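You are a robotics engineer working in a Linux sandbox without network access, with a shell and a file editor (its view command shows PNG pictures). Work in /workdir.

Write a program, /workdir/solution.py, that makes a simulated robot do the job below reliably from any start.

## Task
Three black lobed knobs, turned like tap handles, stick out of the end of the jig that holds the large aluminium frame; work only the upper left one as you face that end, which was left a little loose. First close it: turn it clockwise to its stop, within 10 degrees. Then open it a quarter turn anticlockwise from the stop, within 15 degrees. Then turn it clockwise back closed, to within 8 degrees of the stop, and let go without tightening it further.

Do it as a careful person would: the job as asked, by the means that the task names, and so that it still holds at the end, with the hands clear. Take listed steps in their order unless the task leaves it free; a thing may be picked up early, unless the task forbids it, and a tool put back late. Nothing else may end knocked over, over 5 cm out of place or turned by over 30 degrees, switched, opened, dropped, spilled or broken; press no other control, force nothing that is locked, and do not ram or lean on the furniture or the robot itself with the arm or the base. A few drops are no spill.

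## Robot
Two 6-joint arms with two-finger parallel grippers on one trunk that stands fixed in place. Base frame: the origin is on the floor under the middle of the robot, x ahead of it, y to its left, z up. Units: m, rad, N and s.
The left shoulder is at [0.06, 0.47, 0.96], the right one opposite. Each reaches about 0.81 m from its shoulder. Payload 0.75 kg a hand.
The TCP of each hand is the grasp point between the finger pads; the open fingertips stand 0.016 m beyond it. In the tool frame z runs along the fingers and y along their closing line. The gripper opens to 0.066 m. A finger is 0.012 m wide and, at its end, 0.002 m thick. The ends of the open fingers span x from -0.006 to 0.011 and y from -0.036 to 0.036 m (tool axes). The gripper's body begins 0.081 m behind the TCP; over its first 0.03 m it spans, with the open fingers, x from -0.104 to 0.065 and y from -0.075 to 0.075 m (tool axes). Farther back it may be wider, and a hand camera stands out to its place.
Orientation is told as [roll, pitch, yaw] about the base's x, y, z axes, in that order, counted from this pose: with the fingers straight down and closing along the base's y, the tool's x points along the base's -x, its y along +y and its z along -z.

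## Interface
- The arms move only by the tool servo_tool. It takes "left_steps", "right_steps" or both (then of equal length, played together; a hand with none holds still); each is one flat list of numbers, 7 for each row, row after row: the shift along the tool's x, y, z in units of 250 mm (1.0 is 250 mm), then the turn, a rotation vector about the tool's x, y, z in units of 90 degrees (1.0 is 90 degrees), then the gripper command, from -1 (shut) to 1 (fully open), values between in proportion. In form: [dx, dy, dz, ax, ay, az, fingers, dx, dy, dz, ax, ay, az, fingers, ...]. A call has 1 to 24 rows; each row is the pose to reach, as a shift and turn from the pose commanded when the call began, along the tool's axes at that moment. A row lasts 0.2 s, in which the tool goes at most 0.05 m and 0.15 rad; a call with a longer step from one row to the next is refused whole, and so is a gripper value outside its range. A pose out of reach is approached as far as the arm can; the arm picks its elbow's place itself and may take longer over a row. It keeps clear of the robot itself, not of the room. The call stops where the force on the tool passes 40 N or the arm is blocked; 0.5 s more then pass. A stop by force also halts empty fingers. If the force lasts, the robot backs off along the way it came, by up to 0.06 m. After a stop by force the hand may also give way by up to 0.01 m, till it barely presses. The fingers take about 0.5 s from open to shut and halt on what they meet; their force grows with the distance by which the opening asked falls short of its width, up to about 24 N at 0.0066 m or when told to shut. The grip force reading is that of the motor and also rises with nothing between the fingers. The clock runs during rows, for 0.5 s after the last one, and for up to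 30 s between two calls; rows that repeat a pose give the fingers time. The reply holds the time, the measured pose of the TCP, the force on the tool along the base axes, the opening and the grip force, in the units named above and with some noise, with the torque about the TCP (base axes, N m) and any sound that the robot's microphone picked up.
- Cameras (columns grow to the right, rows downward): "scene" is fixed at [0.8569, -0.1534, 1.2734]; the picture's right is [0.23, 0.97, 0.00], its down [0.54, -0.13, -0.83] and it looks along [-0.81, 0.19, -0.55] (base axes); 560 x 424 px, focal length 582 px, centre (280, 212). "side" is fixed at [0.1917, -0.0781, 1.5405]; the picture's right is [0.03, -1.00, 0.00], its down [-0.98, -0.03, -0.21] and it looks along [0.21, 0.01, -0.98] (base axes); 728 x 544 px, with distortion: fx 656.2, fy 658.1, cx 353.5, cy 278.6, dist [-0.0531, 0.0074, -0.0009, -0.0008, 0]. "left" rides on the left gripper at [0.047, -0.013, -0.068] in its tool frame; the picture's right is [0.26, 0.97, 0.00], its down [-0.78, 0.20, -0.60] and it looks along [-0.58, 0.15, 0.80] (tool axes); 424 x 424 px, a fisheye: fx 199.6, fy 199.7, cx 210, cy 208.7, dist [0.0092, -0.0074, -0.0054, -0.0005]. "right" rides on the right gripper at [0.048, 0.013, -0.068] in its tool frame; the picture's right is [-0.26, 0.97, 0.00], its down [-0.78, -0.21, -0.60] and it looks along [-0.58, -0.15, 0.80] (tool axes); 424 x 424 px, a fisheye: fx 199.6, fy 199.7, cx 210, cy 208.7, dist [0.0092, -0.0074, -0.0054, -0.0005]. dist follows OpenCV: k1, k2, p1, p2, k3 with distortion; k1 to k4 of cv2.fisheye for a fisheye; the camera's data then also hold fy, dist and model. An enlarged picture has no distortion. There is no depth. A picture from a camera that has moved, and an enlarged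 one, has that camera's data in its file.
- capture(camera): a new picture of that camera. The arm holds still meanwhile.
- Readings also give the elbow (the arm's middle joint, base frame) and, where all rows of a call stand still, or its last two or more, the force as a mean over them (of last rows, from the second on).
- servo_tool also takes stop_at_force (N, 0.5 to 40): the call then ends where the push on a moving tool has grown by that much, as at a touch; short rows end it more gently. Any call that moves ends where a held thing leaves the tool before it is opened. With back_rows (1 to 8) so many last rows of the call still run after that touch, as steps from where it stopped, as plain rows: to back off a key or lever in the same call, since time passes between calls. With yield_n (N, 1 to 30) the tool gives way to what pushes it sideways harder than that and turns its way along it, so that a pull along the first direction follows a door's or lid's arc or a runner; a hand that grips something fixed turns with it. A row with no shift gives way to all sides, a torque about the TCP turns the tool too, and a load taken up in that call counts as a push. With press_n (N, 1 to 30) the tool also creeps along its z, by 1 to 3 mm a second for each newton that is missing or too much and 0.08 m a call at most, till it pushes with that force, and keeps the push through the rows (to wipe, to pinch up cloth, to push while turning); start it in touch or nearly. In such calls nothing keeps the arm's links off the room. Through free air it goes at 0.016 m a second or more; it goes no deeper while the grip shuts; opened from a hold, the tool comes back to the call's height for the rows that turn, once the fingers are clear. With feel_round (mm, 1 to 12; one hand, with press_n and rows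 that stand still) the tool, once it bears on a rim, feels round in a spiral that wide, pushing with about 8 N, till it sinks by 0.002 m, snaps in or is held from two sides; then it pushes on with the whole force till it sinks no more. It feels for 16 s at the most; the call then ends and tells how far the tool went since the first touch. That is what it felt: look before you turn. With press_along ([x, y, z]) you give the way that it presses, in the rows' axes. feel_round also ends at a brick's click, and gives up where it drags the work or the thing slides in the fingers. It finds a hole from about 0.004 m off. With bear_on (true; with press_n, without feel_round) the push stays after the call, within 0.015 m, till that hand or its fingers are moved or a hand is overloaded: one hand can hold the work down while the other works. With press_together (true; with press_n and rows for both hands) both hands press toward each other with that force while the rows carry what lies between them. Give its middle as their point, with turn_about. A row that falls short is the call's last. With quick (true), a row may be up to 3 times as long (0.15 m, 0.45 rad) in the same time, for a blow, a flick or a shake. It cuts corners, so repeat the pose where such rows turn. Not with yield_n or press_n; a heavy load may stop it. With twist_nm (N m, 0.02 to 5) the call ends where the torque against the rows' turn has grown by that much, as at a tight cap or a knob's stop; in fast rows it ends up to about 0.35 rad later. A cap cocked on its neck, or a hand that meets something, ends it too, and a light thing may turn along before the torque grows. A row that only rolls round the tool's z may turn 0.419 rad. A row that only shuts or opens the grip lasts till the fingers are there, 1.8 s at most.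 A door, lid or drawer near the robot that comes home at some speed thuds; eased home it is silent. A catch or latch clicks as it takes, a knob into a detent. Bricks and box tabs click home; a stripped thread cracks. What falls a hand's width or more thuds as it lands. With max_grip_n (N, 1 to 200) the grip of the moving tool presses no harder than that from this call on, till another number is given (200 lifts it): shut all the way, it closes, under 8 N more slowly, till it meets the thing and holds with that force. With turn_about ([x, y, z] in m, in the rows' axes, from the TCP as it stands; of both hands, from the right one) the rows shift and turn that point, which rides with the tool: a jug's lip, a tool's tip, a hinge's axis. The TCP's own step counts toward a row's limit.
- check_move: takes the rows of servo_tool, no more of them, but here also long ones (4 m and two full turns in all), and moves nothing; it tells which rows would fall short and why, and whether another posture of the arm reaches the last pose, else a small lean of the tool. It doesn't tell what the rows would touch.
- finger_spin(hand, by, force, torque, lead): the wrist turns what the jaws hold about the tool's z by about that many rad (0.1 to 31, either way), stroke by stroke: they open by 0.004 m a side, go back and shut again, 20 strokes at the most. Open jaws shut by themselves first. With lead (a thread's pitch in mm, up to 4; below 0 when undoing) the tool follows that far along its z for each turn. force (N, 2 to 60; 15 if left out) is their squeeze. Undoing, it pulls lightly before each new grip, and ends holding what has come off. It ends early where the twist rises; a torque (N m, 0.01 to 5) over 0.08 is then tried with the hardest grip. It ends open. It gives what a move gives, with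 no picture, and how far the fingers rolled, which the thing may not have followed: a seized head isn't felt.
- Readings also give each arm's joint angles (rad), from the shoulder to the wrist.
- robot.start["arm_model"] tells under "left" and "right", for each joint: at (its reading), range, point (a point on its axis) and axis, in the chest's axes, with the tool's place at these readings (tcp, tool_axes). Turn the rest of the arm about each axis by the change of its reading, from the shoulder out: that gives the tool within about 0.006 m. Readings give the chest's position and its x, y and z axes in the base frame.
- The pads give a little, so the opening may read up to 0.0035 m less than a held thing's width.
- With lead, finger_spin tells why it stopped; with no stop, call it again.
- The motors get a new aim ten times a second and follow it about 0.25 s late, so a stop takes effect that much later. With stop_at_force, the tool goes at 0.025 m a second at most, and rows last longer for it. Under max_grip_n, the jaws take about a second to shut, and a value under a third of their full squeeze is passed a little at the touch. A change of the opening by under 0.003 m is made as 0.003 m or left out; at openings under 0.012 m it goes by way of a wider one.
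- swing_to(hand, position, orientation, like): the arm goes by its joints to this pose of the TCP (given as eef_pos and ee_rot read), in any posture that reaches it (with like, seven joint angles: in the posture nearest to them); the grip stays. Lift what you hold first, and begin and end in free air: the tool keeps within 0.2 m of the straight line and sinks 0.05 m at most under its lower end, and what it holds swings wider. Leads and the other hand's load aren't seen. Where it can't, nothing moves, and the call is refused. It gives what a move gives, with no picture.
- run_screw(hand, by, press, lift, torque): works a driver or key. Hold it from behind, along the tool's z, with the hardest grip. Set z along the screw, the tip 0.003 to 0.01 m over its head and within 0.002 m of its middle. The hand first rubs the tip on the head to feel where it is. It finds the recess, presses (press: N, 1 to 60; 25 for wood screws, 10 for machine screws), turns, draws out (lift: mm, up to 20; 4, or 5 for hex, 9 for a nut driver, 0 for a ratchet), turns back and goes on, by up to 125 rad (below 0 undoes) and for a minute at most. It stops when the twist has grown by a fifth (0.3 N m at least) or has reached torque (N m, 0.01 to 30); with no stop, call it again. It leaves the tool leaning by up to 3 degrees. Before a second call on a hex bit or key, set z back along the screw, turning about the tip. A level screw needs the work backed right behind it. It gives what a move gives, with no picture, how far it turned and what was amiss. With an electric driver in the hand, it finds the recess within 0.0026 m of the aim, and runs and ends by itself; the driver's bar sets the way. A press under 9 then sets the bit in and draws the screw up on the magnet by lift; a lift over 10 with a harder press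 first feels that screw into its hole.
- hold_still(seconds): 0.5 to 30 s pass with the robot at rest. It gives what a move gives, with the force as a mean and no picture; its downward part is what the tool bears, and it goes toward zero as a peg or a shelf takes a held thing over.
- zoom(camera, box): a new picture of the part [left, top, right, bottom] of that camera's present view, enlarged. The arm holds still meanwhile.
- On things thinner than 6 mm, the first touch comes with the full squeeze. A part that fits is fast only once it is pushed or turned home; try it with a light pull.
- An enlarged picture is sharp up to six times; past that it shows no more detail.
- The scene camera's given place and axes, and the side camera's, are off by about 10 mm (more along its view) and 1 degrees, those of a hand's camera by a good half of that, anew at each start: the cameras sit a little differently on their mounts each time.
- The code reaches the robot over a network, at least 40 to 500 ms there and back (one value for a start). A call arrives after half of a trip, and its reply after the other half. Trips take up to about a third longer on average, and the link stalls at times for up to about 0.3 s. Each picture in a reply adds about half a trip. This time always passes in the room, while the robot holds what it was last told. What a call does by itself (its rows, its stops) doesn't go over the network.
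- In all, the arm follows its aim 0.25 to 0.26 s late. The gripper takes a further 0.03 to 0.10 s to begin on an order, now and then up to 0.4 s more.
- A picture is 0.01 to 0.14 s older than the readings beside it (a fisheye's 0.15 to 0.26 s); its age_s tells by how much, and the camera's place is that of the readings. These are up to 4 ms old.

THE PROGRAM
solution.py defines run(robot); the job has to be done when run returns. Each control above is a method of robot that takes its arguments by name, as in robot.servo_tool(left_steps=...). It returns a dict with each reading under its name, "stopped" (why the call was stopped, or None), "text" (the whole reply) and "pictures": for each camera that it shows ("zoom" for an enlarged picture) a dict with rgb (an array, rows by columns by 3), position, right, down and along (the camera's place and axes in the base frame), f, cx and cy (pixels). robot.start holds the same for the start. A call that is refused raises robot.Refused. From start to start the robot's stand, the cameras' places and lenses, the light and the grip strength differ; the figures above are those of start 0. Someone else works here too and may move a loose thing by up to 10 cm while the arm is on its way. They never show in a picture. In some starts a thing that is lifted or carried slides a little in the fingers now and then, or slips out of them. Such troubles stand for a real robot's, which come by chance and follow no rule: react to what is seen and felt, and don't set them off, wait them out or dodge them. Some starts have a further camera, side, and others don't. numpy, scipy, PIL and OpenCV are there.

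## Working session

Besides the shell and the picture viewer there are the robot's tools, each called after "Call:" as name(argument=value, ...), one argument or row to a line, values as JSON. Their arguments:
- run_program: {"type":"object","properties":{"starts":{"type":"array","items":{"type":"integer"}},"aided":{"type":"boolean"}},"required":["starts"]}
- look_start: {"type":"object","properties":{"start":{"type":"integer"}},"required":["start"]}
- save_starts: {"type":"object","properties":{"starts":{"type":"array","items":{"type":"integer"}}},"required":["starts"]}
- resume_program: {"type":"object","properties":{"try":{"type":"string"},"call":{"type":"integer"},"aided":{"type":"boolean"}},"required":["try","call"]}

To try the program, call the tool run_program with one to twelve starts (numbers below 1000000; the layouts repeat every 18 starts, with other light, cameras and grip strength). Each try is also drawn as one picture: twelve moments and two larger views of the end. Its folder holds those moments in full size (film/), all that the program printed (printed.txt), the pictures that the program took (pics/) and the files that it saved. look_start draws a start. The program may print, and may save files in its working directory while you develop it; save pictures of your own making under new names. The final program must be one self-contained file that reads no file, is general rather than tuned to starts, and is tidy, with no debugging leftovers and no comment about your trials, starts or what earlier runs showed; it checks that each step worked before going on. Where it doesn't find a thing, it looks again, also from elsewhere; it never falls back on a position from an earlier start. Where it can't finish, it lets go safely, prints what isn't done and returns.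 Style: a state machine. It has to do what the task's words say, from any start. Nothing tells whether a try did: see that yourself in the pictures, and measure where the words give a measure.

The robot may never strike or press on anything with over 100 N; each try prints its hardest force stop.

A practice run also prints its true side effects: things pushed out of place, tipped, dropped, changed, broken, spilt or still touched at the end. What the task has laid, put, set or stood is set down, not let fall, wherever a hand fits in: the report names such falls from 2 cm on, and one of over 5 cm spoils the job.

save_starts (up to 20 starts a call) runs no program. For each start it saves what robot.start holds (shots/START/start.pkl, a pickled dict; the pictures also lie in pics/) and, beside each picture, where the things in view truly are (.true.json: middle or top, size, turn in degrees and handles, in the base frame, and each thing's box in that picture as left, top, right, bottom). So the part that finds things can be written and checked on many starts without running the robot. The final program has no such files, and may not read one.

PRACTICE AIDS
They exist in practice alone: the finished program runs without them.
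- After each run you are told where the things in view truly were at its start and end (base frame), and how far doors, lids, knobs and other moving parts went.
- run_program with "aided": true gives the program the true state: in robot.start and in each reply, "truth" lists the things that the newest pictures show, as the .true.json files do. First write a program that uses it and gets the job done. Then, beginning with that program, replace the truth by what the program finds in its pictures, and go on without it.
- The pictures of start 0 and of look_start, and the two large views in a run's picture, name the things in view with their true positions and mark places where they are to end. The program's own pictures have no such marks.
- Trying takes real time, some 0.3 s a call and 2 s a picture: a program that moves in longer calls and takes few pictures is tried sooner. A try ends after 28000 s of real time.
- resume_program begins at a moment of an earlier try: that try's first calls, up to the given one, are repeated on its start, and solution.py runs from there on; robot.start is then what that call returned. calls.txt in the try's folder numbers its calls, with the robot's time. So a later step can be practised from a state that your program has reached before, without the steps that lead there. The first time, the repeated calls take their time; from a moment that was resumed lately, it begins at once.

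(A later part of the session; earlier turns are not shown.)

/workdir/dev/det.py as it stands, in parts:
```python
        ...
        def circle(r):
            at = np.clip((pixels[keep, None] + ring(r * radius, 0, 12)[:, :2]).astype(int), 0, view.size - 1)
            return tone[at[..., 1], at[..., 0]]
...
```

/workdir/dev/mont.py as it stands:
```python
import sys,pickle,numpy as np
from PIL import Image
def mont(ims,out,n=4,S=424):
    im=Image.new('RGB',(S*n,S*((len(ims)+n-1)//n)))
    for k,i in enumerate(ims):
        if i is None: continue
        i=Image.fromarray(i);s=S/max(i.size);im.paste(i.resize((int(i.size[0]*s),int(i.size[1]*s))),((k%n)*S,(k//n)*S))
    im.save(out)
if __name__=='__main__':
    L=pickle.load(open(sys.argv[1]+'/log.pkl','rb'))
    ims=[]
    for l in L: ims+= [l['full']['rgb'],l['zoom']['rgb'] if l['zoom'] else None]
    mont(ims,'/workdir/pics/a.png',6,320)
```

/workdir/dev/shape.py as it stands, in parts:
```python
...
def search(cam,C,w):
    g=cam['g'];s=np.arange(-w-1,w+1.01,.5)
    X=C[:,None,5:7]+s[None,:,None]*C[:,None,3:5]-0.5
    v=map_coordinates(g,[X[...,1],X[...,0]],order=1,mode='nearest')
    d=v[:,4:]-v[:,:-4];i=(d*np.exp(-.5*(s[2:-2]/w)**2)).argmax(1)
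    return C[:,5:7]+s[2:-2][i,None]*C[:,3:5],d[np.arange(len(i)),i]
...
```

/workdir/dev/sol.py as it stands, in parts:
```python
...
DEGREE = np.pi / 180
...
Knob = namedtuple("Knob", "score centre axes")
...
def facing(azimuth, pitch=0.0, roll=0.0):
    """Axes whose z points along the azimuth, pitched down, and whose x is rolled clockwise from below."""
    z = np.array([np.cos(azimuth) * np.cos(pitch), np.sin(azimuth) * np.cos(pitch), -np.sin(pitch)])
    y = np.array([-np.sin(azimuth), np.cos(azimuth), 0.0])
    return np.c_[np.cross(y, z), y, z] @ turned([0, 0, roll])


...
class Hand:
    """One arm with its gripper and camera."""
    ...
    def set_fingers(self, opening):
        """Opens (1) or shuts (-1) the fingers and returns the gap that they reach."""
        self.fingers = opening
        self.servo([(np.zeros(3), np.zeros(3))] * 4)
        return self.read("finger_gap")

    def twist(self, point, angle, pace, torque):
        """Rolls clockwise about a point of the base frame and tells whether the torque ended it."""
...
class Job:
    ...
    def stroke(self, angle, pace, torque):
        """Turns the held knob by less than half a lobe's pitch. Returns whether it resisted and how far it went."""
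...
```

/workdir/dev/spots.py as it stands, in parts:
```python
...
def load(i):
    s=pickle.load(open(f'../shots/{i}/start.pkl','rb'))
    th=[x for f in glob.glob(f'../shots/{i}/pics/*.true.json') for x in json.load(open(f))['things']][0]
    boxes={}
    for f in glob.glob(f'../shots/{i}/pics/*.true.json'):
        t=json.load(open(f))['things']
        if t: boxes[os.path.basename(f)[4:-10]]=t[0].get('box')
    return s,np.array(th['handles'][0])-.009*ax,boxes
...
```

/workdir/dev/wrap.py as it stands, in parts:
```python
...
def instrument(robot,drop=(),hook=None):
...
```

```bash
cd /workdir; cat > dev/stats.py <<'EOF'
import sys,re,numpy as np
np.set_printoptions(precision=1,suppress=True,linewidth=220)
vec=lambda s:np.array([float(x) for x in s.split()])
for d in sys.argv[1:]:
    st=None;sc={};ent=[];ver=[];Fm=0;Tz=0;mount=None;n={};grip=None;first=None;stops=0
    for l in open(d+'/log.txt'):
        if l[0].isupper(): st=l.split()[0];n[st]=n.get(st,0)+1
        m=re.match(r'\s+look (\S+) tool \[(.*?)\]',l)
        if m:
            sc.setdefault(st,[]).append(float(m.group(1)));t=vec(m.group(2))
            if st=='ENTER': ent.append(t)
            if st=='GRASP': grip=t
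            if st=='APPROACH' and first is None: first=t
        m=re.match(r'\s+verify (\S+)',l)
        if m: ver.append(float(m.group(1)))
        m=re.match(r'\s+mount (\S+)',l)
        if m: mount=m.group(1)
        m=re.search(r'Tz (\S+) F \[(.*?)\]',l)
        if m: Tz=max(Tz,abs(float(m.group(1))));Fm=max(Fm,np.linalg.norm(vec(m.group(2))));stops+='stopped' in l
    turn=min(sum([sc.get(k,[]) for k in ('GRASP','CLOSE_TO_STOP','OPEN_QUARTER','CLOSE_AGAIN')],[]) or [0])
    ver=sorted(ver)[::-1]
    print(d[-12:],'ver',ver[:3],'mnt',mount,'insp',sc.get('INSPECT'),'app',sc.get('APPROACH'),'y1',first[1] if first is not None else None,'ent',min(sc.get('ENTER',[0])),len(ent),'maxy in %.1f'%max([abs(e[1]) for e in ent if e[2]<17] or [0]),'turn',turn,'grip',grip,'F %.0f Tz %.2f'%(Fm,Tz),'stops',stops,'surv',n.get('SURVEY',0),'rec',n.get('RECOVER',0))
EOF
python3 dev/stats.py runs/016_* runs/015_*
```

```text
016_start104 ver [0.81, 0.46, 0.42] mnt 0.96 insp [0.89] app [0.91, 0.84] y1 5.1 ent 0.81 3 maxy in 1.7 turn 0.76 grip [ 4.2 -0.2  1.6] F 24 Tz 0.23 stops 2 surv 0 rec 0
016_start105 ver [0.9, 0.56, 0.43] mnt 0.95 insp [0.91] app [0.9, 0.84] y1 15.5 ent 0.82 3 maxy in 0.3 turn 0.75 grip [ 0.8 -0.2  2.1] F 21 Tz 0.22 stops 2 surv 0 rec 0
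016_start107 ver [0.93, 0.54, 0.51] mnt 0.93 insp [0.85] app [0.91, 0.88] y1 10.6 ent 0.78 3 maxy in 2.8 turn 0.71 grip [ 0.1 -0.3  3.1] F 29 Tz 0.20 stops 2 surv 0 rec 0
016_start108 ver [0.91, 0.54, 0.52] mnt 0.89 insp [0.9] app [0.92, 0.83] y1 -9.0 ent 0.74 3 maxy in 1.3 turn 0.68 grip [ 2.4 -0.3  2.5] F 20 Tz 0.21 stops 2 surv 0 rec 0
016_start109 ver [0.84, 0.51, 0.49] mnt 0.94 insp [0.85] app [0.83, 0.85] y1 51.6 ent 0.78 5 maxy in 0.3 turn 0.73 grip [ 4.8 -0.3  0.4] F 25 Tz 0.24 stops 2 surv 1 rec 0
016_start111 ver [0.9, 0.57, 0.48] mnt 0.96 insp [0.85] app [0.88, 0.86] y1 -13.0 ent 0.81 4 maxy in 1.8 turn 0.72 grip [ 3.4 -0.2  1.5] F 29 Tz 0.22 stops 2 surv 0 rec 0
016_start113 ver [0.85, 0.47, 0.45] mnt 0.94 insp [0.85] app [0.9, 0.84] y1 -32.5 ent 0.77 6 maxy in 3.5 turn 0.67 grip [ 2.9 -0.2  1.4] F 33 Tz 0.26 stops 2 surv 0 rec 0
016_start117 ver [0.87, 0.51, 0.47] mnt 0.92 insp [0.91] app [0.9, 0.85] y1 2.5 ent 0.81 3 maxy in 2.6 turn 0.7 grip [ 2.2 -0.1  1.8] F 24 Tz 0.24 stops 2 surv 0 rec 0
016_start125 ver [0.82, 0.61, 0.44] mnt 0.93 insp [0.89] app [0.92, 0.85] y1 11.7 ent 0.85 3 maxy in 2.6 turn 0.78 grip [ 3.4 -0.1  0.9] F 25 Tz 0.21 stops 2 surv 0 rec 0
016_start129 ver [0.8, 0.5, 0.47] mnt 0.92 insp [0.89] app [0.9, 0.84] y1 -10.7 ent 0.79 4 maxy in 2.5 turn 0.7 grip [ 3.6 -0.2  1.7] F 20 Tz 0.22 stops 2 surv 0 rec 0
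016_start133 ver [0.85, 0.34] mnt 0.97 insp [0.91] app [0.91, 0.88] y1 21.1 ent 0.82 3 maxy in 0.4 turn 0.74 grip [ 1.7 -0.2  1.4] F 20 Tz 0.20 stops 2 surv 0 rec 0
016_start137 ver [0.88, 0.46, 0.44] mnt 0.91 insp [0.87] app [0.77, 0.86] y1 34.9 ent 0.84 3 maxy in 2.7 turn 0.78 grip [ 4.3 -0.3  1.1] F 18 Tz 0.21 stops 2 surv 0 rec 0
015_start100 ver [0.88, 0.58, 0.57] mnt 0.89 insp [0.8] app [0.8, 0.8] y1 28.9 ent 0.83 3 maxy in 1.7 turn 0.71 grip [ 2.3 -0.3  1.1] F 23 Tz 0.22 stops 2 surv 1 rec 0
015_start103 ver [0.94, 0.56, 0.51] mnt 0.97 insp [0.9] app [0.91, 0.83] y1 -33.8 ent 0.79 3 maxy in 0.9 turn 0.73 grip [ 3.5 -0.2  0.5] F 23 Tz 0.27 stops 2 surv 0 rec 0
015_start109 ver [0.9, 0.89, 0.88] mnt 0.94 insp None app None y1 None ent 0 0 maxy in 0.0 turn 0 grip None F 31 Tz 0.06 stops 0 surv 6 rec 4
015_start114 ver [0.83, 0.51, 0.45] mnt 0.93 insp [0.85] app [0.89, 0.84] y1 -19.2 ent 0.8 3 maxy in 2.3 turn 0.71 grip [ 1.9 -0.3  1.1] F 23 Tz 0.21 stops 2 surv 0 rec 0
015_start116 ver [0.92, 0.6, 0.44] mnt 0.93 insp [0.91] app [0.91, 0.86] y1 -33.2 ent 0.81 3 maxy in 2.0 turn 0.72 grip [ 0.7 -0.3  1.7] F 20 Tz 0.21 stops 2 surv 0 rec 0
015_start121 ver [0.9, 0.5, 0.47] mnt 0.94 insp [0.9] app [0.91, 0.82] y1 -31.7 ent 0.83 3 maxy in 0.5 turn 0.75 grip [ 1.  -0.1  2.4] F 23 Tz 0.23 stops 2 surv 0 rec 0
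015_start158 ver [0.91, 0.48, 0.46] mnt 0.88 insp [0.84] app [0.9, 0.89] y1 4.2 ent 0.8 6 maxy in 3.5 turn 0.72 grip [ 4.7 -0.4  3.5] F 24 Tz 0.25 stops 2 surv 1 rec 0
015_start168 ver [0.86, 0.48, 0.43] mnt 0.96 insp [0.89] app [0.91, 0.87] y1 -17.9 ent 0.81 3 maxy in 0.5 turn 0.73 grip [ 1.2 -0.2  1.1] F 27 Tz 0.24 stops 2 surv 1 rec 0
```

```bash
cd /workdir/dev; python3 - <<'EOF'
import pickle,glob,numpy as np,cv2
from mont import mont
ims=[]
for s in (113,108,129,117):
    L=pickle.load(open(f'../runs/016_start{s}/log.pkl','rb'))
    L=L[-20:]
    idx=list(np.argsort([l[2] for l in L])[:3])+[len(L)-1]
    for i in idx:
        t,U,q=L[i];im=np.clip((np.exp(t.astype(float))-8)/255,0,1)**.6*255;im=np.dstack([im]*3).astype('uint8')
        for u in U: cv2.circle(im,(int(u[0]),int(u[1])),1,(0,255,0),-1)
        cv2.putText(im,f'{s} {q:.2f}',(3,18),0,.6,(255,255,0),2);ims.append(im)
mont(ims,'../pics/a.png',4,380)
EOF
cd ..; cat > solution.py <<'EOF'
import sys; sys.path.insert(0,'/workdir/dev')
import os,re,numpy as np
import wrap,sol
from sol import *
def run(robot):
    case=int(re.search(r'start(\d+)',os.getcwd()).group(1))%6
    n={}
    def hook(job,name):
        n[name]=n.get(name,0)+1
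        if case==1 and name=='close_to_stop' and n[name]==1:
            # make the knob much looser, unknown to the job
            for k in range(3): job.stroke(-22*DEGREE,2*DEGREE,.5)
        if case==1 and name=='close_to_stop' and n[name]==2: sol.ROLL_LIMIT=50*DEGREE
        if case==2 and name=='open_quarter' and n[name]==2: blind[0]=2
        if case==2 and name=='close_again' and n[name]==2: job.hand.set_fingers(1.0)
        if case==3 and name=='open_quarter' and n[name]==2: blind[0]=1000
        if case==4 and name=='inspect' and n[name]==1:
            job.candidates+=[Knob(.7,np.array([.5,.2,.95]),facing(-.5)),Knob(.7,np.array([.55,-.2,.9]),facing(.3)),Knob(.7,np.array([.3,.4,.78]),facing(1.2))]
        if case==5 and name=='withdraw' and n[name]==1: job.hand.twist(job.knob.centre,-14*DEGREE,2*DEGREE,.5)
        if case==0 and name=='approach' and n[name]==1: blind[0]=1
    blind=[0];lk=Hand.look
    def look(self,k,s):
        r=lk(self,k,s)
        if blind[0]>0: blind[0]-=1;return r._replace(score=.1)
        return r
    Hand.look=look
    wrap.instrument(robot,hook=hook)
    print('case',case)
    sol.run(robot)
EOF
```

```text
(no output)
```

View /workdir/pics/a.png

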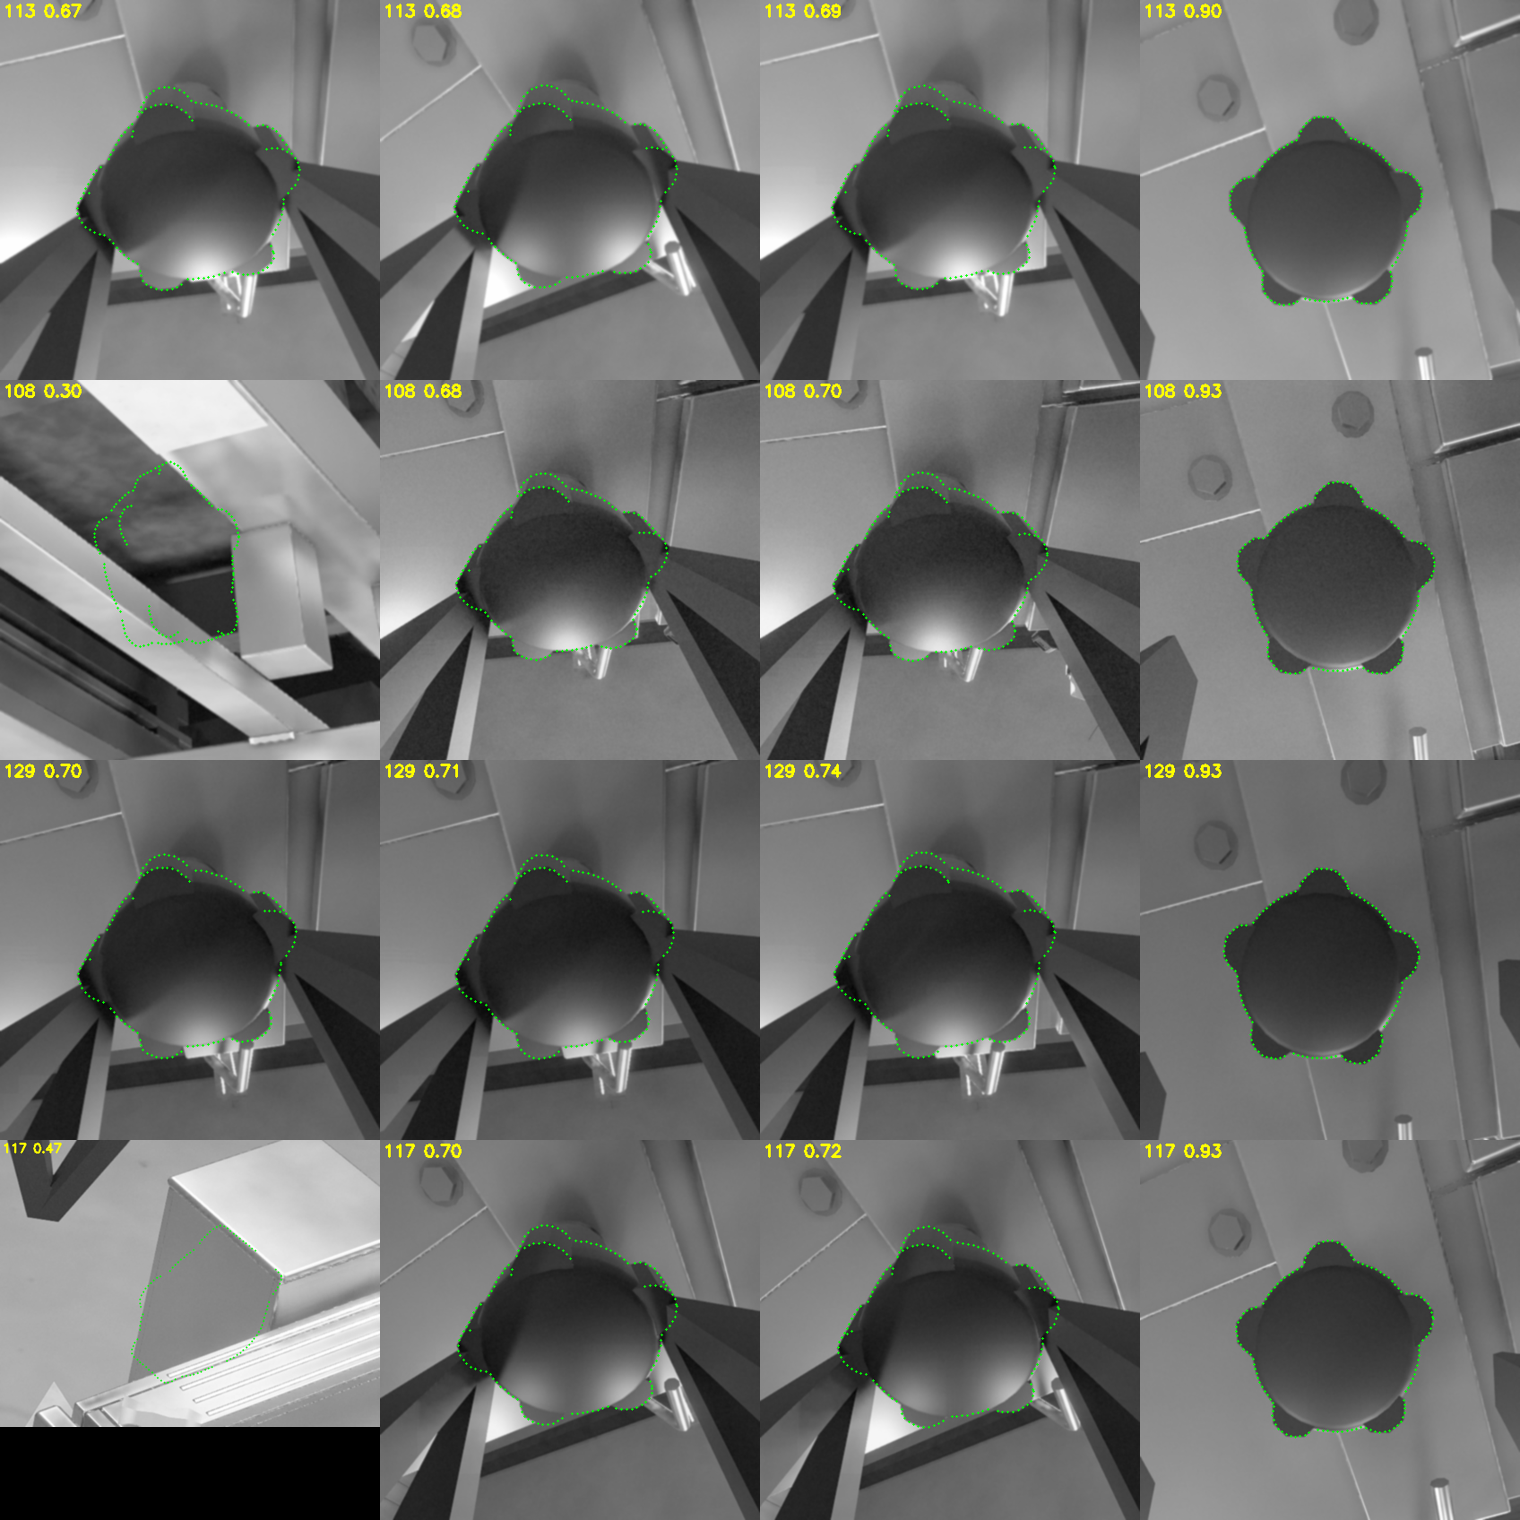

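Call:
run_program(
  starts=[108,109,116,111,4,5],
  aided=true,
)

```text
start 108: the program ran to its end; ended at 161 s after 79 calls; force stops 0; side effects: none; picture: runs/017_start108/film.png
truly, at the start (base frame, m): left end-stop knob middle [0.397, -0.013, 0.785], turned to 315.0 degrees (shut 0.0, open 360.0)
truly, at the end (base frame, m): left end-stop knob middle [0.397, -0.013, 0.785], turned to 357.9 degrees (shut 0.0, open 360.0)
truly, parts that move: left end-stop knob turns from 0 (shut) to 360 (open) degrees: 315 at the start, 269.7 to 360 on the way, 357.9 at the end
case 0
Setback: the knob is not where it was seen
Closed the knob to its stop.
Opened it, to 90.0 degrees from the stop.
Closed it again, to 2.4 degrees from the stop.
Done: the knob stands 1.9 degrees from its stop, the hands are clear.

start 109: the program ran to its end; ended at 379 s after 204 calls; force stops 0; side effects: none; picture: runs/017_start109/film.png
truly, at the start (base frame, m): left end-stop knob middle [0.468, 0.058, 0.785], turned to 315.0 degrees (shut 0.0, open 360.0)
truly, at the end (base frame, m): left end-stop knob middle [0.468, 0.058, 0.785], turned to 357.5 degrees (shut 0.0, open 360.0)
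truly, parts that move: left end-stop knob turns from 0 (shut) to 360 (open) degrees: 315 at the start, 249.7 to 360 on the way, 357.5 at the end
case 1
Closed the knob to its stop.
Opened it, to 90.3 degrees from the stop.
Closed it again, to 2.8 degrees from the stop.
Done: the knob stands 1.8 degrees from its stop, the hands are clear.

start 116: the program ran to its end; ended at 183 s after 115 calls; force stops 0; side effects: none; picture: runs/017_start116/film.png
truly, at the start (base frame, m): left end-stop knob middle [0.397, -0.013, 0.785], turned to 315.0 degrees (shut 0.0, open 360.0)
truly, at the end (base frame, m): left end-stop knob middle [0.397, -0.013, 0.785], turned to 356.9 degrees (shut 0.0, open 360.0)
truly, parts that move: left end-stop knob turns from 0 (shut) to 360 (open) degrees: 315 at the start, 269.9 to 360 on the way, 356.9 at the end
case 2
Closed the knob to its stop.
Setback: the knob is out of sight
Opened it, to 89.9 degrees from the stop.
Setback: the knob has slipped in the fingers
Closed it again, to 3.1 degrees from the stop.
Done: the knob stands 3.2 degrees from its stop, the hands are clear.

start 111: the program ran to its end; ended at 249 s after 121 calls; force stops 0; side effects: none; picture: runs/017_start111/film.png
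truly, at the start (base frame, m): left end-stop knob middle [0.433, -0.048, 0.785], turned to 315.0 degrees (shut 0.0, open 360.0)
truly, at the end (base frame, m): left end-stop knob middle [0.433, -0.048, 0.785], turned to 315.4 degrees (shut 0.0, open 360.0)
truly, parts that move: left end-stop knob turns from 0 (shut) to 360 (open) degrees: 315 at the start, 315 to 360 on the way, 315.4 at the end
case 3
Closed the knob to its stop.
Setback: the knob is out of sight
Setback: the knob is not where it was seen
Gave up: the knob could not be located. Not done: open quarter, close again.

start 4: the program ran to its end; ended at 123 s after 73 calls; force stops 0; side effects: none; picture: runs/017_start4/film.png
truly, at the start (base frame, m): left end-stop knob middle [0.397, -0.013, 0.785], turned to 315.0 degrees (shut 0.0, open 360.0)
truly, at the end (base frame, m): left end-stop knob middle [0.397, -0.013, 0.785], turned to 357.4 degrees (shut 0.0, open 360.0)
truly, parts that move: left end-stop knob turns from 0 (shut) to 360 (open) degrees: 315 at the start, 270 to 360 on the way, 357.4 at the end
case 4
Closed the knob to its stop.
Opened it, to 89.8 degrees from the stop.
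Closed it again, to 2.7 degrees from the stop.
Done: the knob stands 2.4 degrees from its stop, the hands are clear.

start 5: the program ran to its end; ended at 147 s after 85 calls; force stops 0; side effects: none; picture: runs/017_start5/film.png
truly, at the start (base frame, m): left end-stop knob middle [0.468, 0.058, 0.785], turned to 315.0 degrees (shut 0.0, open 360.0)
truly, at the end (base frame, m): left end-stop knob middle [0.468, 0.058, 0.785], turned to 356.9 degrees (shut 0.0, open 360.0)
truly, parts that move: left end-stop knob turns from 0 (shut) to 360 (open) degrees: 315 at the start, 269.8 to 360 on the way, 356.9 at the end
case 5
Closed the knob to its stop.
Opened it, to 89.9 degrees from the stop.
Closed it again, to 2.4 degrees from the stop.
Setback: the knob opened as it was let go
Closed it again, to 3.5 degrees from the stop.
Done: the knob stands 3.4 degrees from its stop, the hands are clear.
```

```bash
cd /workdir && wc dev/sol.py && sed -n 1,330p dev/sol.py
```

```text
  680  3816 32450 dev/sol.py
"""Closes the jig's upper left lobed knob, opens it by a quarter turn and closes it again.

The knob is found by fitting its outline to the pictures. The hand is steered by its own camera, which also
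measures how far the knob has turned. The stop is felt as a rise of the torque.
"""
from collections import namedtuple

import cv2
import numpy as np
from scipy.ndimage import gaussian_filter, map_coordinates
from scipy.spatial.transform import Rotation

DEGREE = np.pi / 180

# The knob's head, in a frame on the middle of its face with z into the jig and x through a lobe.
BODY_RINGS = ((0.0122, -0.0009), (0.0243, 0.0005), (0.0268, 0.0036), (0.0268, 0.0188), (0.0122, 0.0288))
BODY_RADIUS = 0.0268
LOBES = 5
LOBE_CIRCLE, LOBE_RADIUS, LOBE_FRONT, LOBE_BACK = 0.0241, 0.0077, 0.0010, 0.0179
LOBE_PITCH = 2 * np.pi / LOBES

# The robot. Finger edges are (from, to, samples) in the tool frame, with y counted from the pad.
SIDES = {"left": 1, "right": -1}
SHOULDER = np.array([0.06, 0.47, 0.96])
REACH, HOVER_REACH = 0.81, 0.48
TRUNK_FRONT = 0.2
FINGERS_DOWN = np.diag([-1.0, 1.0, -1.0])
LEVEL_POSTURE = (0.3, 0.0, 2.0, 0.0, -1.0, 0.0)
FINGERTIPS = np.array([0.002, 0.0, 0.016])
WRIST = np.array([0.0, 0.0, -0.2])
FINGER_EDGES = (((-0.0219, 0.0055, -0.040), (-0.0021, 0.0, 0.016), 14),
                ((-0.0021, 0.0, 0.016), (0.0077, 0.0, 0.016), 4),
                ((0.0077, 0.0021, 0.016), (0.0140, 0.0150, -0.014), 12))

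# Seeing. A score is the share of an outline that lies on edges. Viewpoints are the left hand's (x, y, yaw).
WORTH_A_ZOOM, RECOGNISED, IN_SIGHT = 0.45, 0.65, 0.55
VIEWPOINTS = ((0.42, 0.15, 0.0), (0.32, 0.32, 0.0), (0.36, 0.16, -0.9), (0.33, 0.13, 0.0), (0.50, 0.28, -0.4))
PARKING = (0.36, 0.34, 0.0)

# Handling. A standoff is the distance from the knob's face out to the fingertips.
TRAVEL_HEIGHT = 1.04
VIEW_STANDOFF, VIEW_PITCH = 0.075, 0.3
NEAR_STANDOFF, ENTRY_STANDOFF, RIM_STANDOFF, GRIP_STANDOFF = 0.03, 0.008, -0.002, -0.014
STROKE, ROLL_LIMIT = 24 * DEGREE, 100 * DEGREE
LIGHT_TWIST, FIRM_TWIST = 0.15, 0.25
QUARTER_TURN, SHORT_OF_STOP, TURN_TOLERANCE = 90 * DEGREE, 2.5 * DEGREE, 1.5 * DEGREE
CLOSED_WITHIN = 6 * DEGREE
MAX_SETBACKS, MAX_STROKES = 8, 60

Knob = namedtuple("Knob", "score centre axes")


class Setback(Exception):
    """A step did not work, but may when it is taken up again."""


class Failure(Exception):
    """The job cannot be finished."""


def turned(vector):
    return Rotation.from_rotvec(vector).as_matrix()


def unit(v):
    return v / np.linalg.norm(v, axis=-1, keepdims=True)


def wrapped(angle, period):
    return (angle + period / 2) % period - period / 2


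def facing(azimuth, pitch=0.0, roll=0.0):
    """Axes whose z points along the azimuth, pitched down, and whose x is rolled clockwise from below."""
    z = np.array([np.cos(azimuth) * np.cos(pitch), np.sin(azimuth) * np.cos(pitch), -np.sin(pitch)])
    y = np.array([-np.sin(azimuth), np.cos(azimuth), 0.0])
    return np.c_[np.cross(y, z), y, z] @ turned([0, 0, roll])


def bearing(axes):
    """The azimuth, pitch and roll that facing() turns into these axes."""
    return np.arctan2(axes[1, 2], axes[0, 2]), -np.arcsin(axes[2, 2]), np.arctan2(axes[2, 1], -axes[2, 0])


def ring(radius, z, count, centre=(0, 0)):
    a = np.arange(count) * 2 * np.pi / count
    return np.c_[centre[0] + radius * np.cos(a), centre[1] + radius * np.sin(a), np.full(count, z)]


KNOB_SOLIDS = [np.vstack([ring(radius, z, 48) for radius, z in BODY_RINGS])] + [
    np.vstack([ring(LOBE_RADIUS, z, 20, centre) for z in (LOBE_FRONT, LOBE_BACK)])
    for centre in ring(LOBE_CIRCLE, 0, LOBES)]


class View:
    """A picture with its camera, which stands at the picture's own place unless (position, axes) is given."""

    def __init__(self, picture, place=None):
        self.position, self.axes = place or (np.array(picture["position"]),
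                                             np.array([picture[k] for k in ("right", "down", "along")]))
        self.focal = np.array([picture["f"], picture.get("fy", picture["f"])])
        self.centre = np.array([picture["cx"], picture["cy"]])
        self.fisheye = picture.get("model") == "fisheye"
        self.dist = np.array(picture.get("dist", np.zeros(5)), float)
        self.size = np.array(picture["rgb"].shape[1::-1])
        self.tone = gaussian_filter(np.log(picture["rgb"].mean(2, dtype=np.float32) + 8), 0.8)

    def project(self, points):
        x, y, z = np.moveaxis((points - self.position) @ self.axes.T, -1, 0)
        k = self.dist
        if self.fisheye:
            r = np.hypot(x, y) + 1e-12
            t = np.arctan2(r, z)
            gain = t * np.polyval([*k[3::-1], 1], t * t) / r
        else:
            z = np.maximum(z, 1e-3)
            r2 = np.minimum((x * x + y * y) / (z * z), 2)
            gain = (1 + k[0] * r2 + k[1] * r2 * r2) / z
        return np.stack([x * gain, y * gain], -1) * self.focal + self.centre

    def rays(self, pixels):
        angles = np.linspace(0, 1.3, 131)
        fan = np.outer(np.sin(angles), self.axes[0]) + np.outer(np.cos(angles), self.axes[2])
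        radii = (self.project(self.position + fan)[:, 0] - self.centre[0]) / self.focal[0]
        flat = (pixels - self.centre) / self.focal + 1e-9
        angle = np.interp(np.linalg.norm(flat, axis=-1), radii, angles)[..., None]
        return np.concatenate([unit(flat) * np.sin(angle), np.cos(angle)], -1) @ self.axes

    def scale(self, point):
        """Pixels per metre at the point."""
        step = 1e-3 * unit(np.cross(point - self.position, self.axes[:2]))
        return np.linalg.norm(self.project(point + step) - self.project(point), axis=1).mean() * 1e3

    def box(self, point, radius):
        """The square of the picture round a ball, kept within the picture."""
        half = np.clip(radius * self.scale(point), 20, 150)
        middle = np.clip(self.project(point), half, self.size - half)
        return [int(v) for v in (*(middle - half), *(middle + half))]

    def sample(self, pixels):
        return map_coordinates(self.tone, [pixels[..., 1] - 0.5, pixels[..., 0] - 0.5], order=1, mode="nearest")

    def inside(self, pixels):
        return ((pixels > 2) & (pixels < self.size - 2)).all(-1)


def contrast(step):
    """How much an outward step in tone counts as an edge of something dark."""
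    return np.tanh(np.maximum(step, -0.4 * step) / 0.15)


def nearest_edges(view, pixels, normals, reach):
    """For each pixel, the offset along its normal to the best edge about reach pixels away, and its weight."""
    s = np.arange(-np.ceil(2 * reach) - 1.5, np.ceil(2 * reach) + 1.6, 0.5)
    profile = view.sample(pixels[:, None] + s[None, :, None] * normals[:, None])
    step = profile[:, 4:] - profile[:, :-4]
    size, strength = np.abs(step), contrast(step[:, 1:-1])
    left, mid, right = size[:, :-2], size[:, 1:-1], size[:, 2:]
    offsets = s[3:-3] + 0.25 * (right - left) / np.maximum(2 * mid - left - right, 1e-6)
    worth = strength * ((mid >= left) & (mid > right)) * np.exp(-0.5 * (s[3:-3] / reach) ** 2)
    best = np.arange(len(pixels)), worth.argmax(1)
    weights = strength[best] * (worth[best] > 0) * view.inside(pixels)
    return np.where(weights > 0, offsets[best], 0), weights


def pose_step(view, points, pivot, normals, offsets, weights, noise, stiffness, pull):
    """The shift and turn that brings the points onto their edges, held to pull by the given stiffness."""
    pixels = view.project(points)
    moves = [*np.eye(3), *(np.cross(axis, points - pivot) for axis in np.eye(3))]
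    jacobian = np.stack([((view.project(points + 1e-4 * m) - pixels) * normals).sum(1) / 1e-4 for m in moves], 1)
    step = np.zeros(6)
    for _ in range(4):
        w = 0.3 * weights / (noise ** 2 + (offsets - jacobian @ step) ** 2)
        step = np.linalg.solve(jacobian.T @ (jacobian * w[:, None]) + stiffness,
                               jacobian.T @ (w * offsets) + stiffness @ pull)
    return step


def knob_outline(view, centre, axes, spacing=0.0015):
    """Points on the knob's visible edges, in its own frame, with their pixels and outward normals."""
    parts = list(KNOB_SOLIDS)
    if unit(centre - view.position) @ axes[:, 2] > 0.35:
        parts += [lobe[:len(lobe) // 2] for lobe in KNOB_SOLIDS[1:]]
    scale, contours, sides = view.scale(centre), [], []
    for part in parts:
        pixels = view.project(part @ axes.T + centre)
        a = cv2.convexHull(pixels.astype(np.float32), returnPoints=False)[:, 0]
        b = np.roll(a, -1)
        along = pixels[b] - pixels[a]
        normals = unit(np.c_[along[:, 1], -along[:, 0]])
        ends = np.cumsum(np.linalg.norm(along, axis=1))
        t = np.interp(np.arange(0, ends[-1], spacing * scale), np.r_[0, ends], np.arange(len(a) + 1))
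        i, t = t.astype(int) % len(a), (t % 1)[:, None]
        contours.append((part[a[i]] * (1 - t) + part[b[i]] * t, pixels[a[i]] + along[i] * t, normals[i]))
        sides.append((normals, (normals * pixels[a]).sum(1)))
    visible = []
    for n, (points, pixels, normals) in enumerate(contours):
        gaps = np.array([(pixels @ way.T - level).max(1) for way, level in sides[:len(KNOB_SOLIDS)]]) / scale
        if n < len(KNOB_SOLIDS):
            keep = np.delete(gaps, n, 0).min(0) > 0.0005
        else:
            keep = (np.hypot(points[:, 0], points[:, 1]) > BODY_RADIUS + 0.0005) & (gaps.min(0) < -0.0007)
        visible.append((points[keep], pixels[keep], normals[keep]))
    return [np.concatenate(column) for column in zip(*visible)]


def match_knob(view, guess, orientations, spread, distances):
    """Rough places of the knob, best first, within spread across the line of sight and at multiples along it."""
    scale, sight, middle = view.scale(guess), guess - view.position, view.project(guess)
    sideways = unit(np.cross(sight, view.axes[1]))
    across = np.array([sideways, unit(np.cross(sight, sideways))])
    grid = np.arange(-spread, spread + 1e-6, 0.0015)
    shifts = np.stack(np.meshgrid(grid, grid), -1).reshape(-1, 2)
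    middles = middle + shifts @ (view.project(guess + 1e-3 * across) - middle) * 1e3
    tone = gaussian_filter(view.tone, 0.0007 * scale)
    gy, gx = [g * np.float32(max(0.0025 * scale, 2)) for g in np.gradient(tone)]
    matches = []
    for axes in orientations:
        _, pixels, normals = knob_outline(view, guess, axes, 0.003)
        for k in distances:
            at = np.clip(((pixels - middle) / k + middles[:, None]).astype(int), 0, view.size - 1)
            dx, dy = gx[at[..., 1], at[..., 0]], gy[at[..., 1], at[..., 0]]
            step = dx * normals[:, 0] + dy * normals[:, 1]
            scores = (contrast(step) * step ** 2 / (dx * dx + dy * dy + 1e-9)).mean(1)
            matches.append(Knob(scores.max(), view.position + (sight + shifts[scores.argmax()] @ across) * k, axes))
    return sorted(matches, key=lambda knob: -knob.score)


def refine_knob(view, rough, slack):
    """Draws a rough place onto the picture's edges, letting the axis tilt by about slack."""
    _, centre, axes = rough
    scale, axis = view.scale(centre), axes[:, 2]
    stiffness = np.eye(6) * 1e-2
    stiffness[3:, 3:] += (np.eye(3) - np.outer(axis, axis)) / slack ** 2
    for reach in (0.002, 0.002, 0.0015, 0.001, 0.001, 0.0007, 0.0005, 0.0005):
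        points, pixels, normals = knob_outline(view, centre, axes)
        offsets, weights = nearest_edges(view, pixels, normals, max(reach * scale, 1))
        step = pose_step(view, points @ axes.T + centre, centre, normals, offsets, weights,
                         max(0.5 * reach * scale, 0.5), stiffness, np.r_[0, 0, 0, np.cross(axes[:, 2], axis)])
        centre, axes = centre + step[:3], turned(step[3:]) @ axes
    _, pixels, normals = knob_outline(view, centre, axes)
    tolerance = max(0.0005 * scale, 0.7)
    offsets, weights = nearest_edges(view, pixels, normals, max(tolerance, 1))
    return Knob(float(np.mean(weights * np.exp(-0.5 * (offsets / tolerance) ** 2))), centre, axes)


def best_fit(view, matches, slack):
    return max((refine_knob(view, match, slack) for match in matches), key=lambda knob: knob.score)


def level_orientations(azimuths):
    return [facing(azimuth, 0, roll) for azimuth in azimuths for roll in np.arange(6) * LOBE_PITCH / 6]


def in_reach(points):
    nearest = np.linalg.norm(points[..., None, :] - [SHOULDER, SHOULDER * [1, -1, 1]], axis=-1).min(-1)
    return (nearest < REACH) & (points[..., 0] > TRUNK_FRONT) & (points[..., 2] > 0.5) & (points[..., 2] < 1.0)


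def blob_scores(view, pixels, radius):
    """How much darker than its surroundings a disc, or an oval at any slant, is round each pixel."""
    tone = gaussian_filter(view.tone, 0.1 * radius)
    probes = radius * np.vstack([ring(0.3, 0, 4), ring(0.7, 0, 12), ring(1.25, 0, 16)])
    shapes = [probes] + [probes * [1, 0.55, 1] @ turned([0, 0, slant]) for slant in np.arange(6) * np.pi / 6]
    scores = []
    for shape in shapes:
        at = np.clip((pixels[:, None] + shape[:, :2]).astype(int), 0, view.size - 1)
        inner, outer = np.hsplit(tone[at[..., 1], at[..., 0]], 2)
        scores.append(np.clip(outer - (inner.mean(1) + inner.std(1))[:, None], -0.2, 0.5).mean(1))
    return np.max(scores, axis=0)


def dark_spots(view, count):
    """Places within reach where a knob would account for a dark blob of the picture, best first."""
    pixels = np.mgrid[0:view.size[0]:3, 0:view.size[1]:3].reshape(2, -1).T
    rays = view.rays(pixels)
    blobs = [np.zeros((0, 7))]
    for radius in 11 * 1.15 ** np.arange(12):
        points = view.position + rays * 0.03 * view.focal[0] / radius
        keep = in_reach(points)
        blobs.append(np.c_[blob_scores(view, pixels[keep], radius), pixels[keep], np.full(keep.sum(), radius), points[keep]])
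    spots, blobs = [], np.vstack(blobs)
    while len(spots) < count and len(blobs):
        best = blobs[blobs[:, 0].argmax()]
        spots.append(best[4:])
        blobs = blobs[np.linalg.norm(blobs[:, 1:3] - best[1:3], axis=1) > 0.7 * best[3] + 0.3 * blobs[:, 3]]
    return spots


def possible_knobs(view):
    orientations = level_orientations(np.arange(-75, 76, 15) * DEGREE)
    fits = [best_fit(view, match_knob(view, spot, orientations, 0.012, 1.09 ** np.arange(-4, 5))[:4], 0.15)
            for spot in dark_spots(view, 6)]
    return [knob for knob in fits if knob.score > WORTH_A_ZOOM and in_reach(knob.centre)]


def refit_knob(view, guess):
    orientations = level_orientations(bearing(guess.axes)[0] + np.arange(-15, 16, 7.5) * DEGREE)
    return best_fit(view, match_knob(view, guess.centre, orientations, 0.009, 1.05 ** np.arange(-4, 5))[:5], 0.1)


def upper_left(knobs):
    top = max(knob.centre[2] for knob in knobs)
    upper = [knob for knob in knobs if knob.centre[2] > top - 0.08]
    left = facing(bearing(max(upper, key=lambda knob: knob.score).axes)[0])[:, 1]
    return max(upper, key=lambda knob: knob.centre @ left)


def finger_outline(view, gap):
    """Points on the fingers' edges in the tool frame, with their outward normals in the picture."""
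    points, normals = [], []
    for sign in (-1, 1):
        for start, end, count in FINGER_EDGES:
            start, end = [(np.array(p) + [0, gap / 2, 0]) * [1, sign, 1] for p in (start, end)]
            on_edge = start + np.linspace(0.15, 0.85, count)[:, None] * (end - start)
            along = unit(view.project(on_edge + 0.01 * (end - start)) - view.project(on_edge))
            points.append(on_edge)
            normals.append(sign * np.c_[along[:, 1], -along[:, 0]])
    return np.vstack(points), np.vstack(normals)


def fit_mount(shots, told):
    """Where the hand's camera sits in the tool frame, from (picture, gap) shots of the fingers, with a score."""
    views = [(View(picture, told), gap) for picture, gap in shots]
    grid = np.arange(-0.021, 0.0211, 0.001)
    shifts = np.stack(np.meshgrid(grid, grid, grid), -1).reshape(-1, 3)
    scores = np.zeros(len(shifts))
    for view, gap in views:
        for point, normal in zip(*finger_outline(view, gap)):
            pixels = view.project(point - shifts)
```

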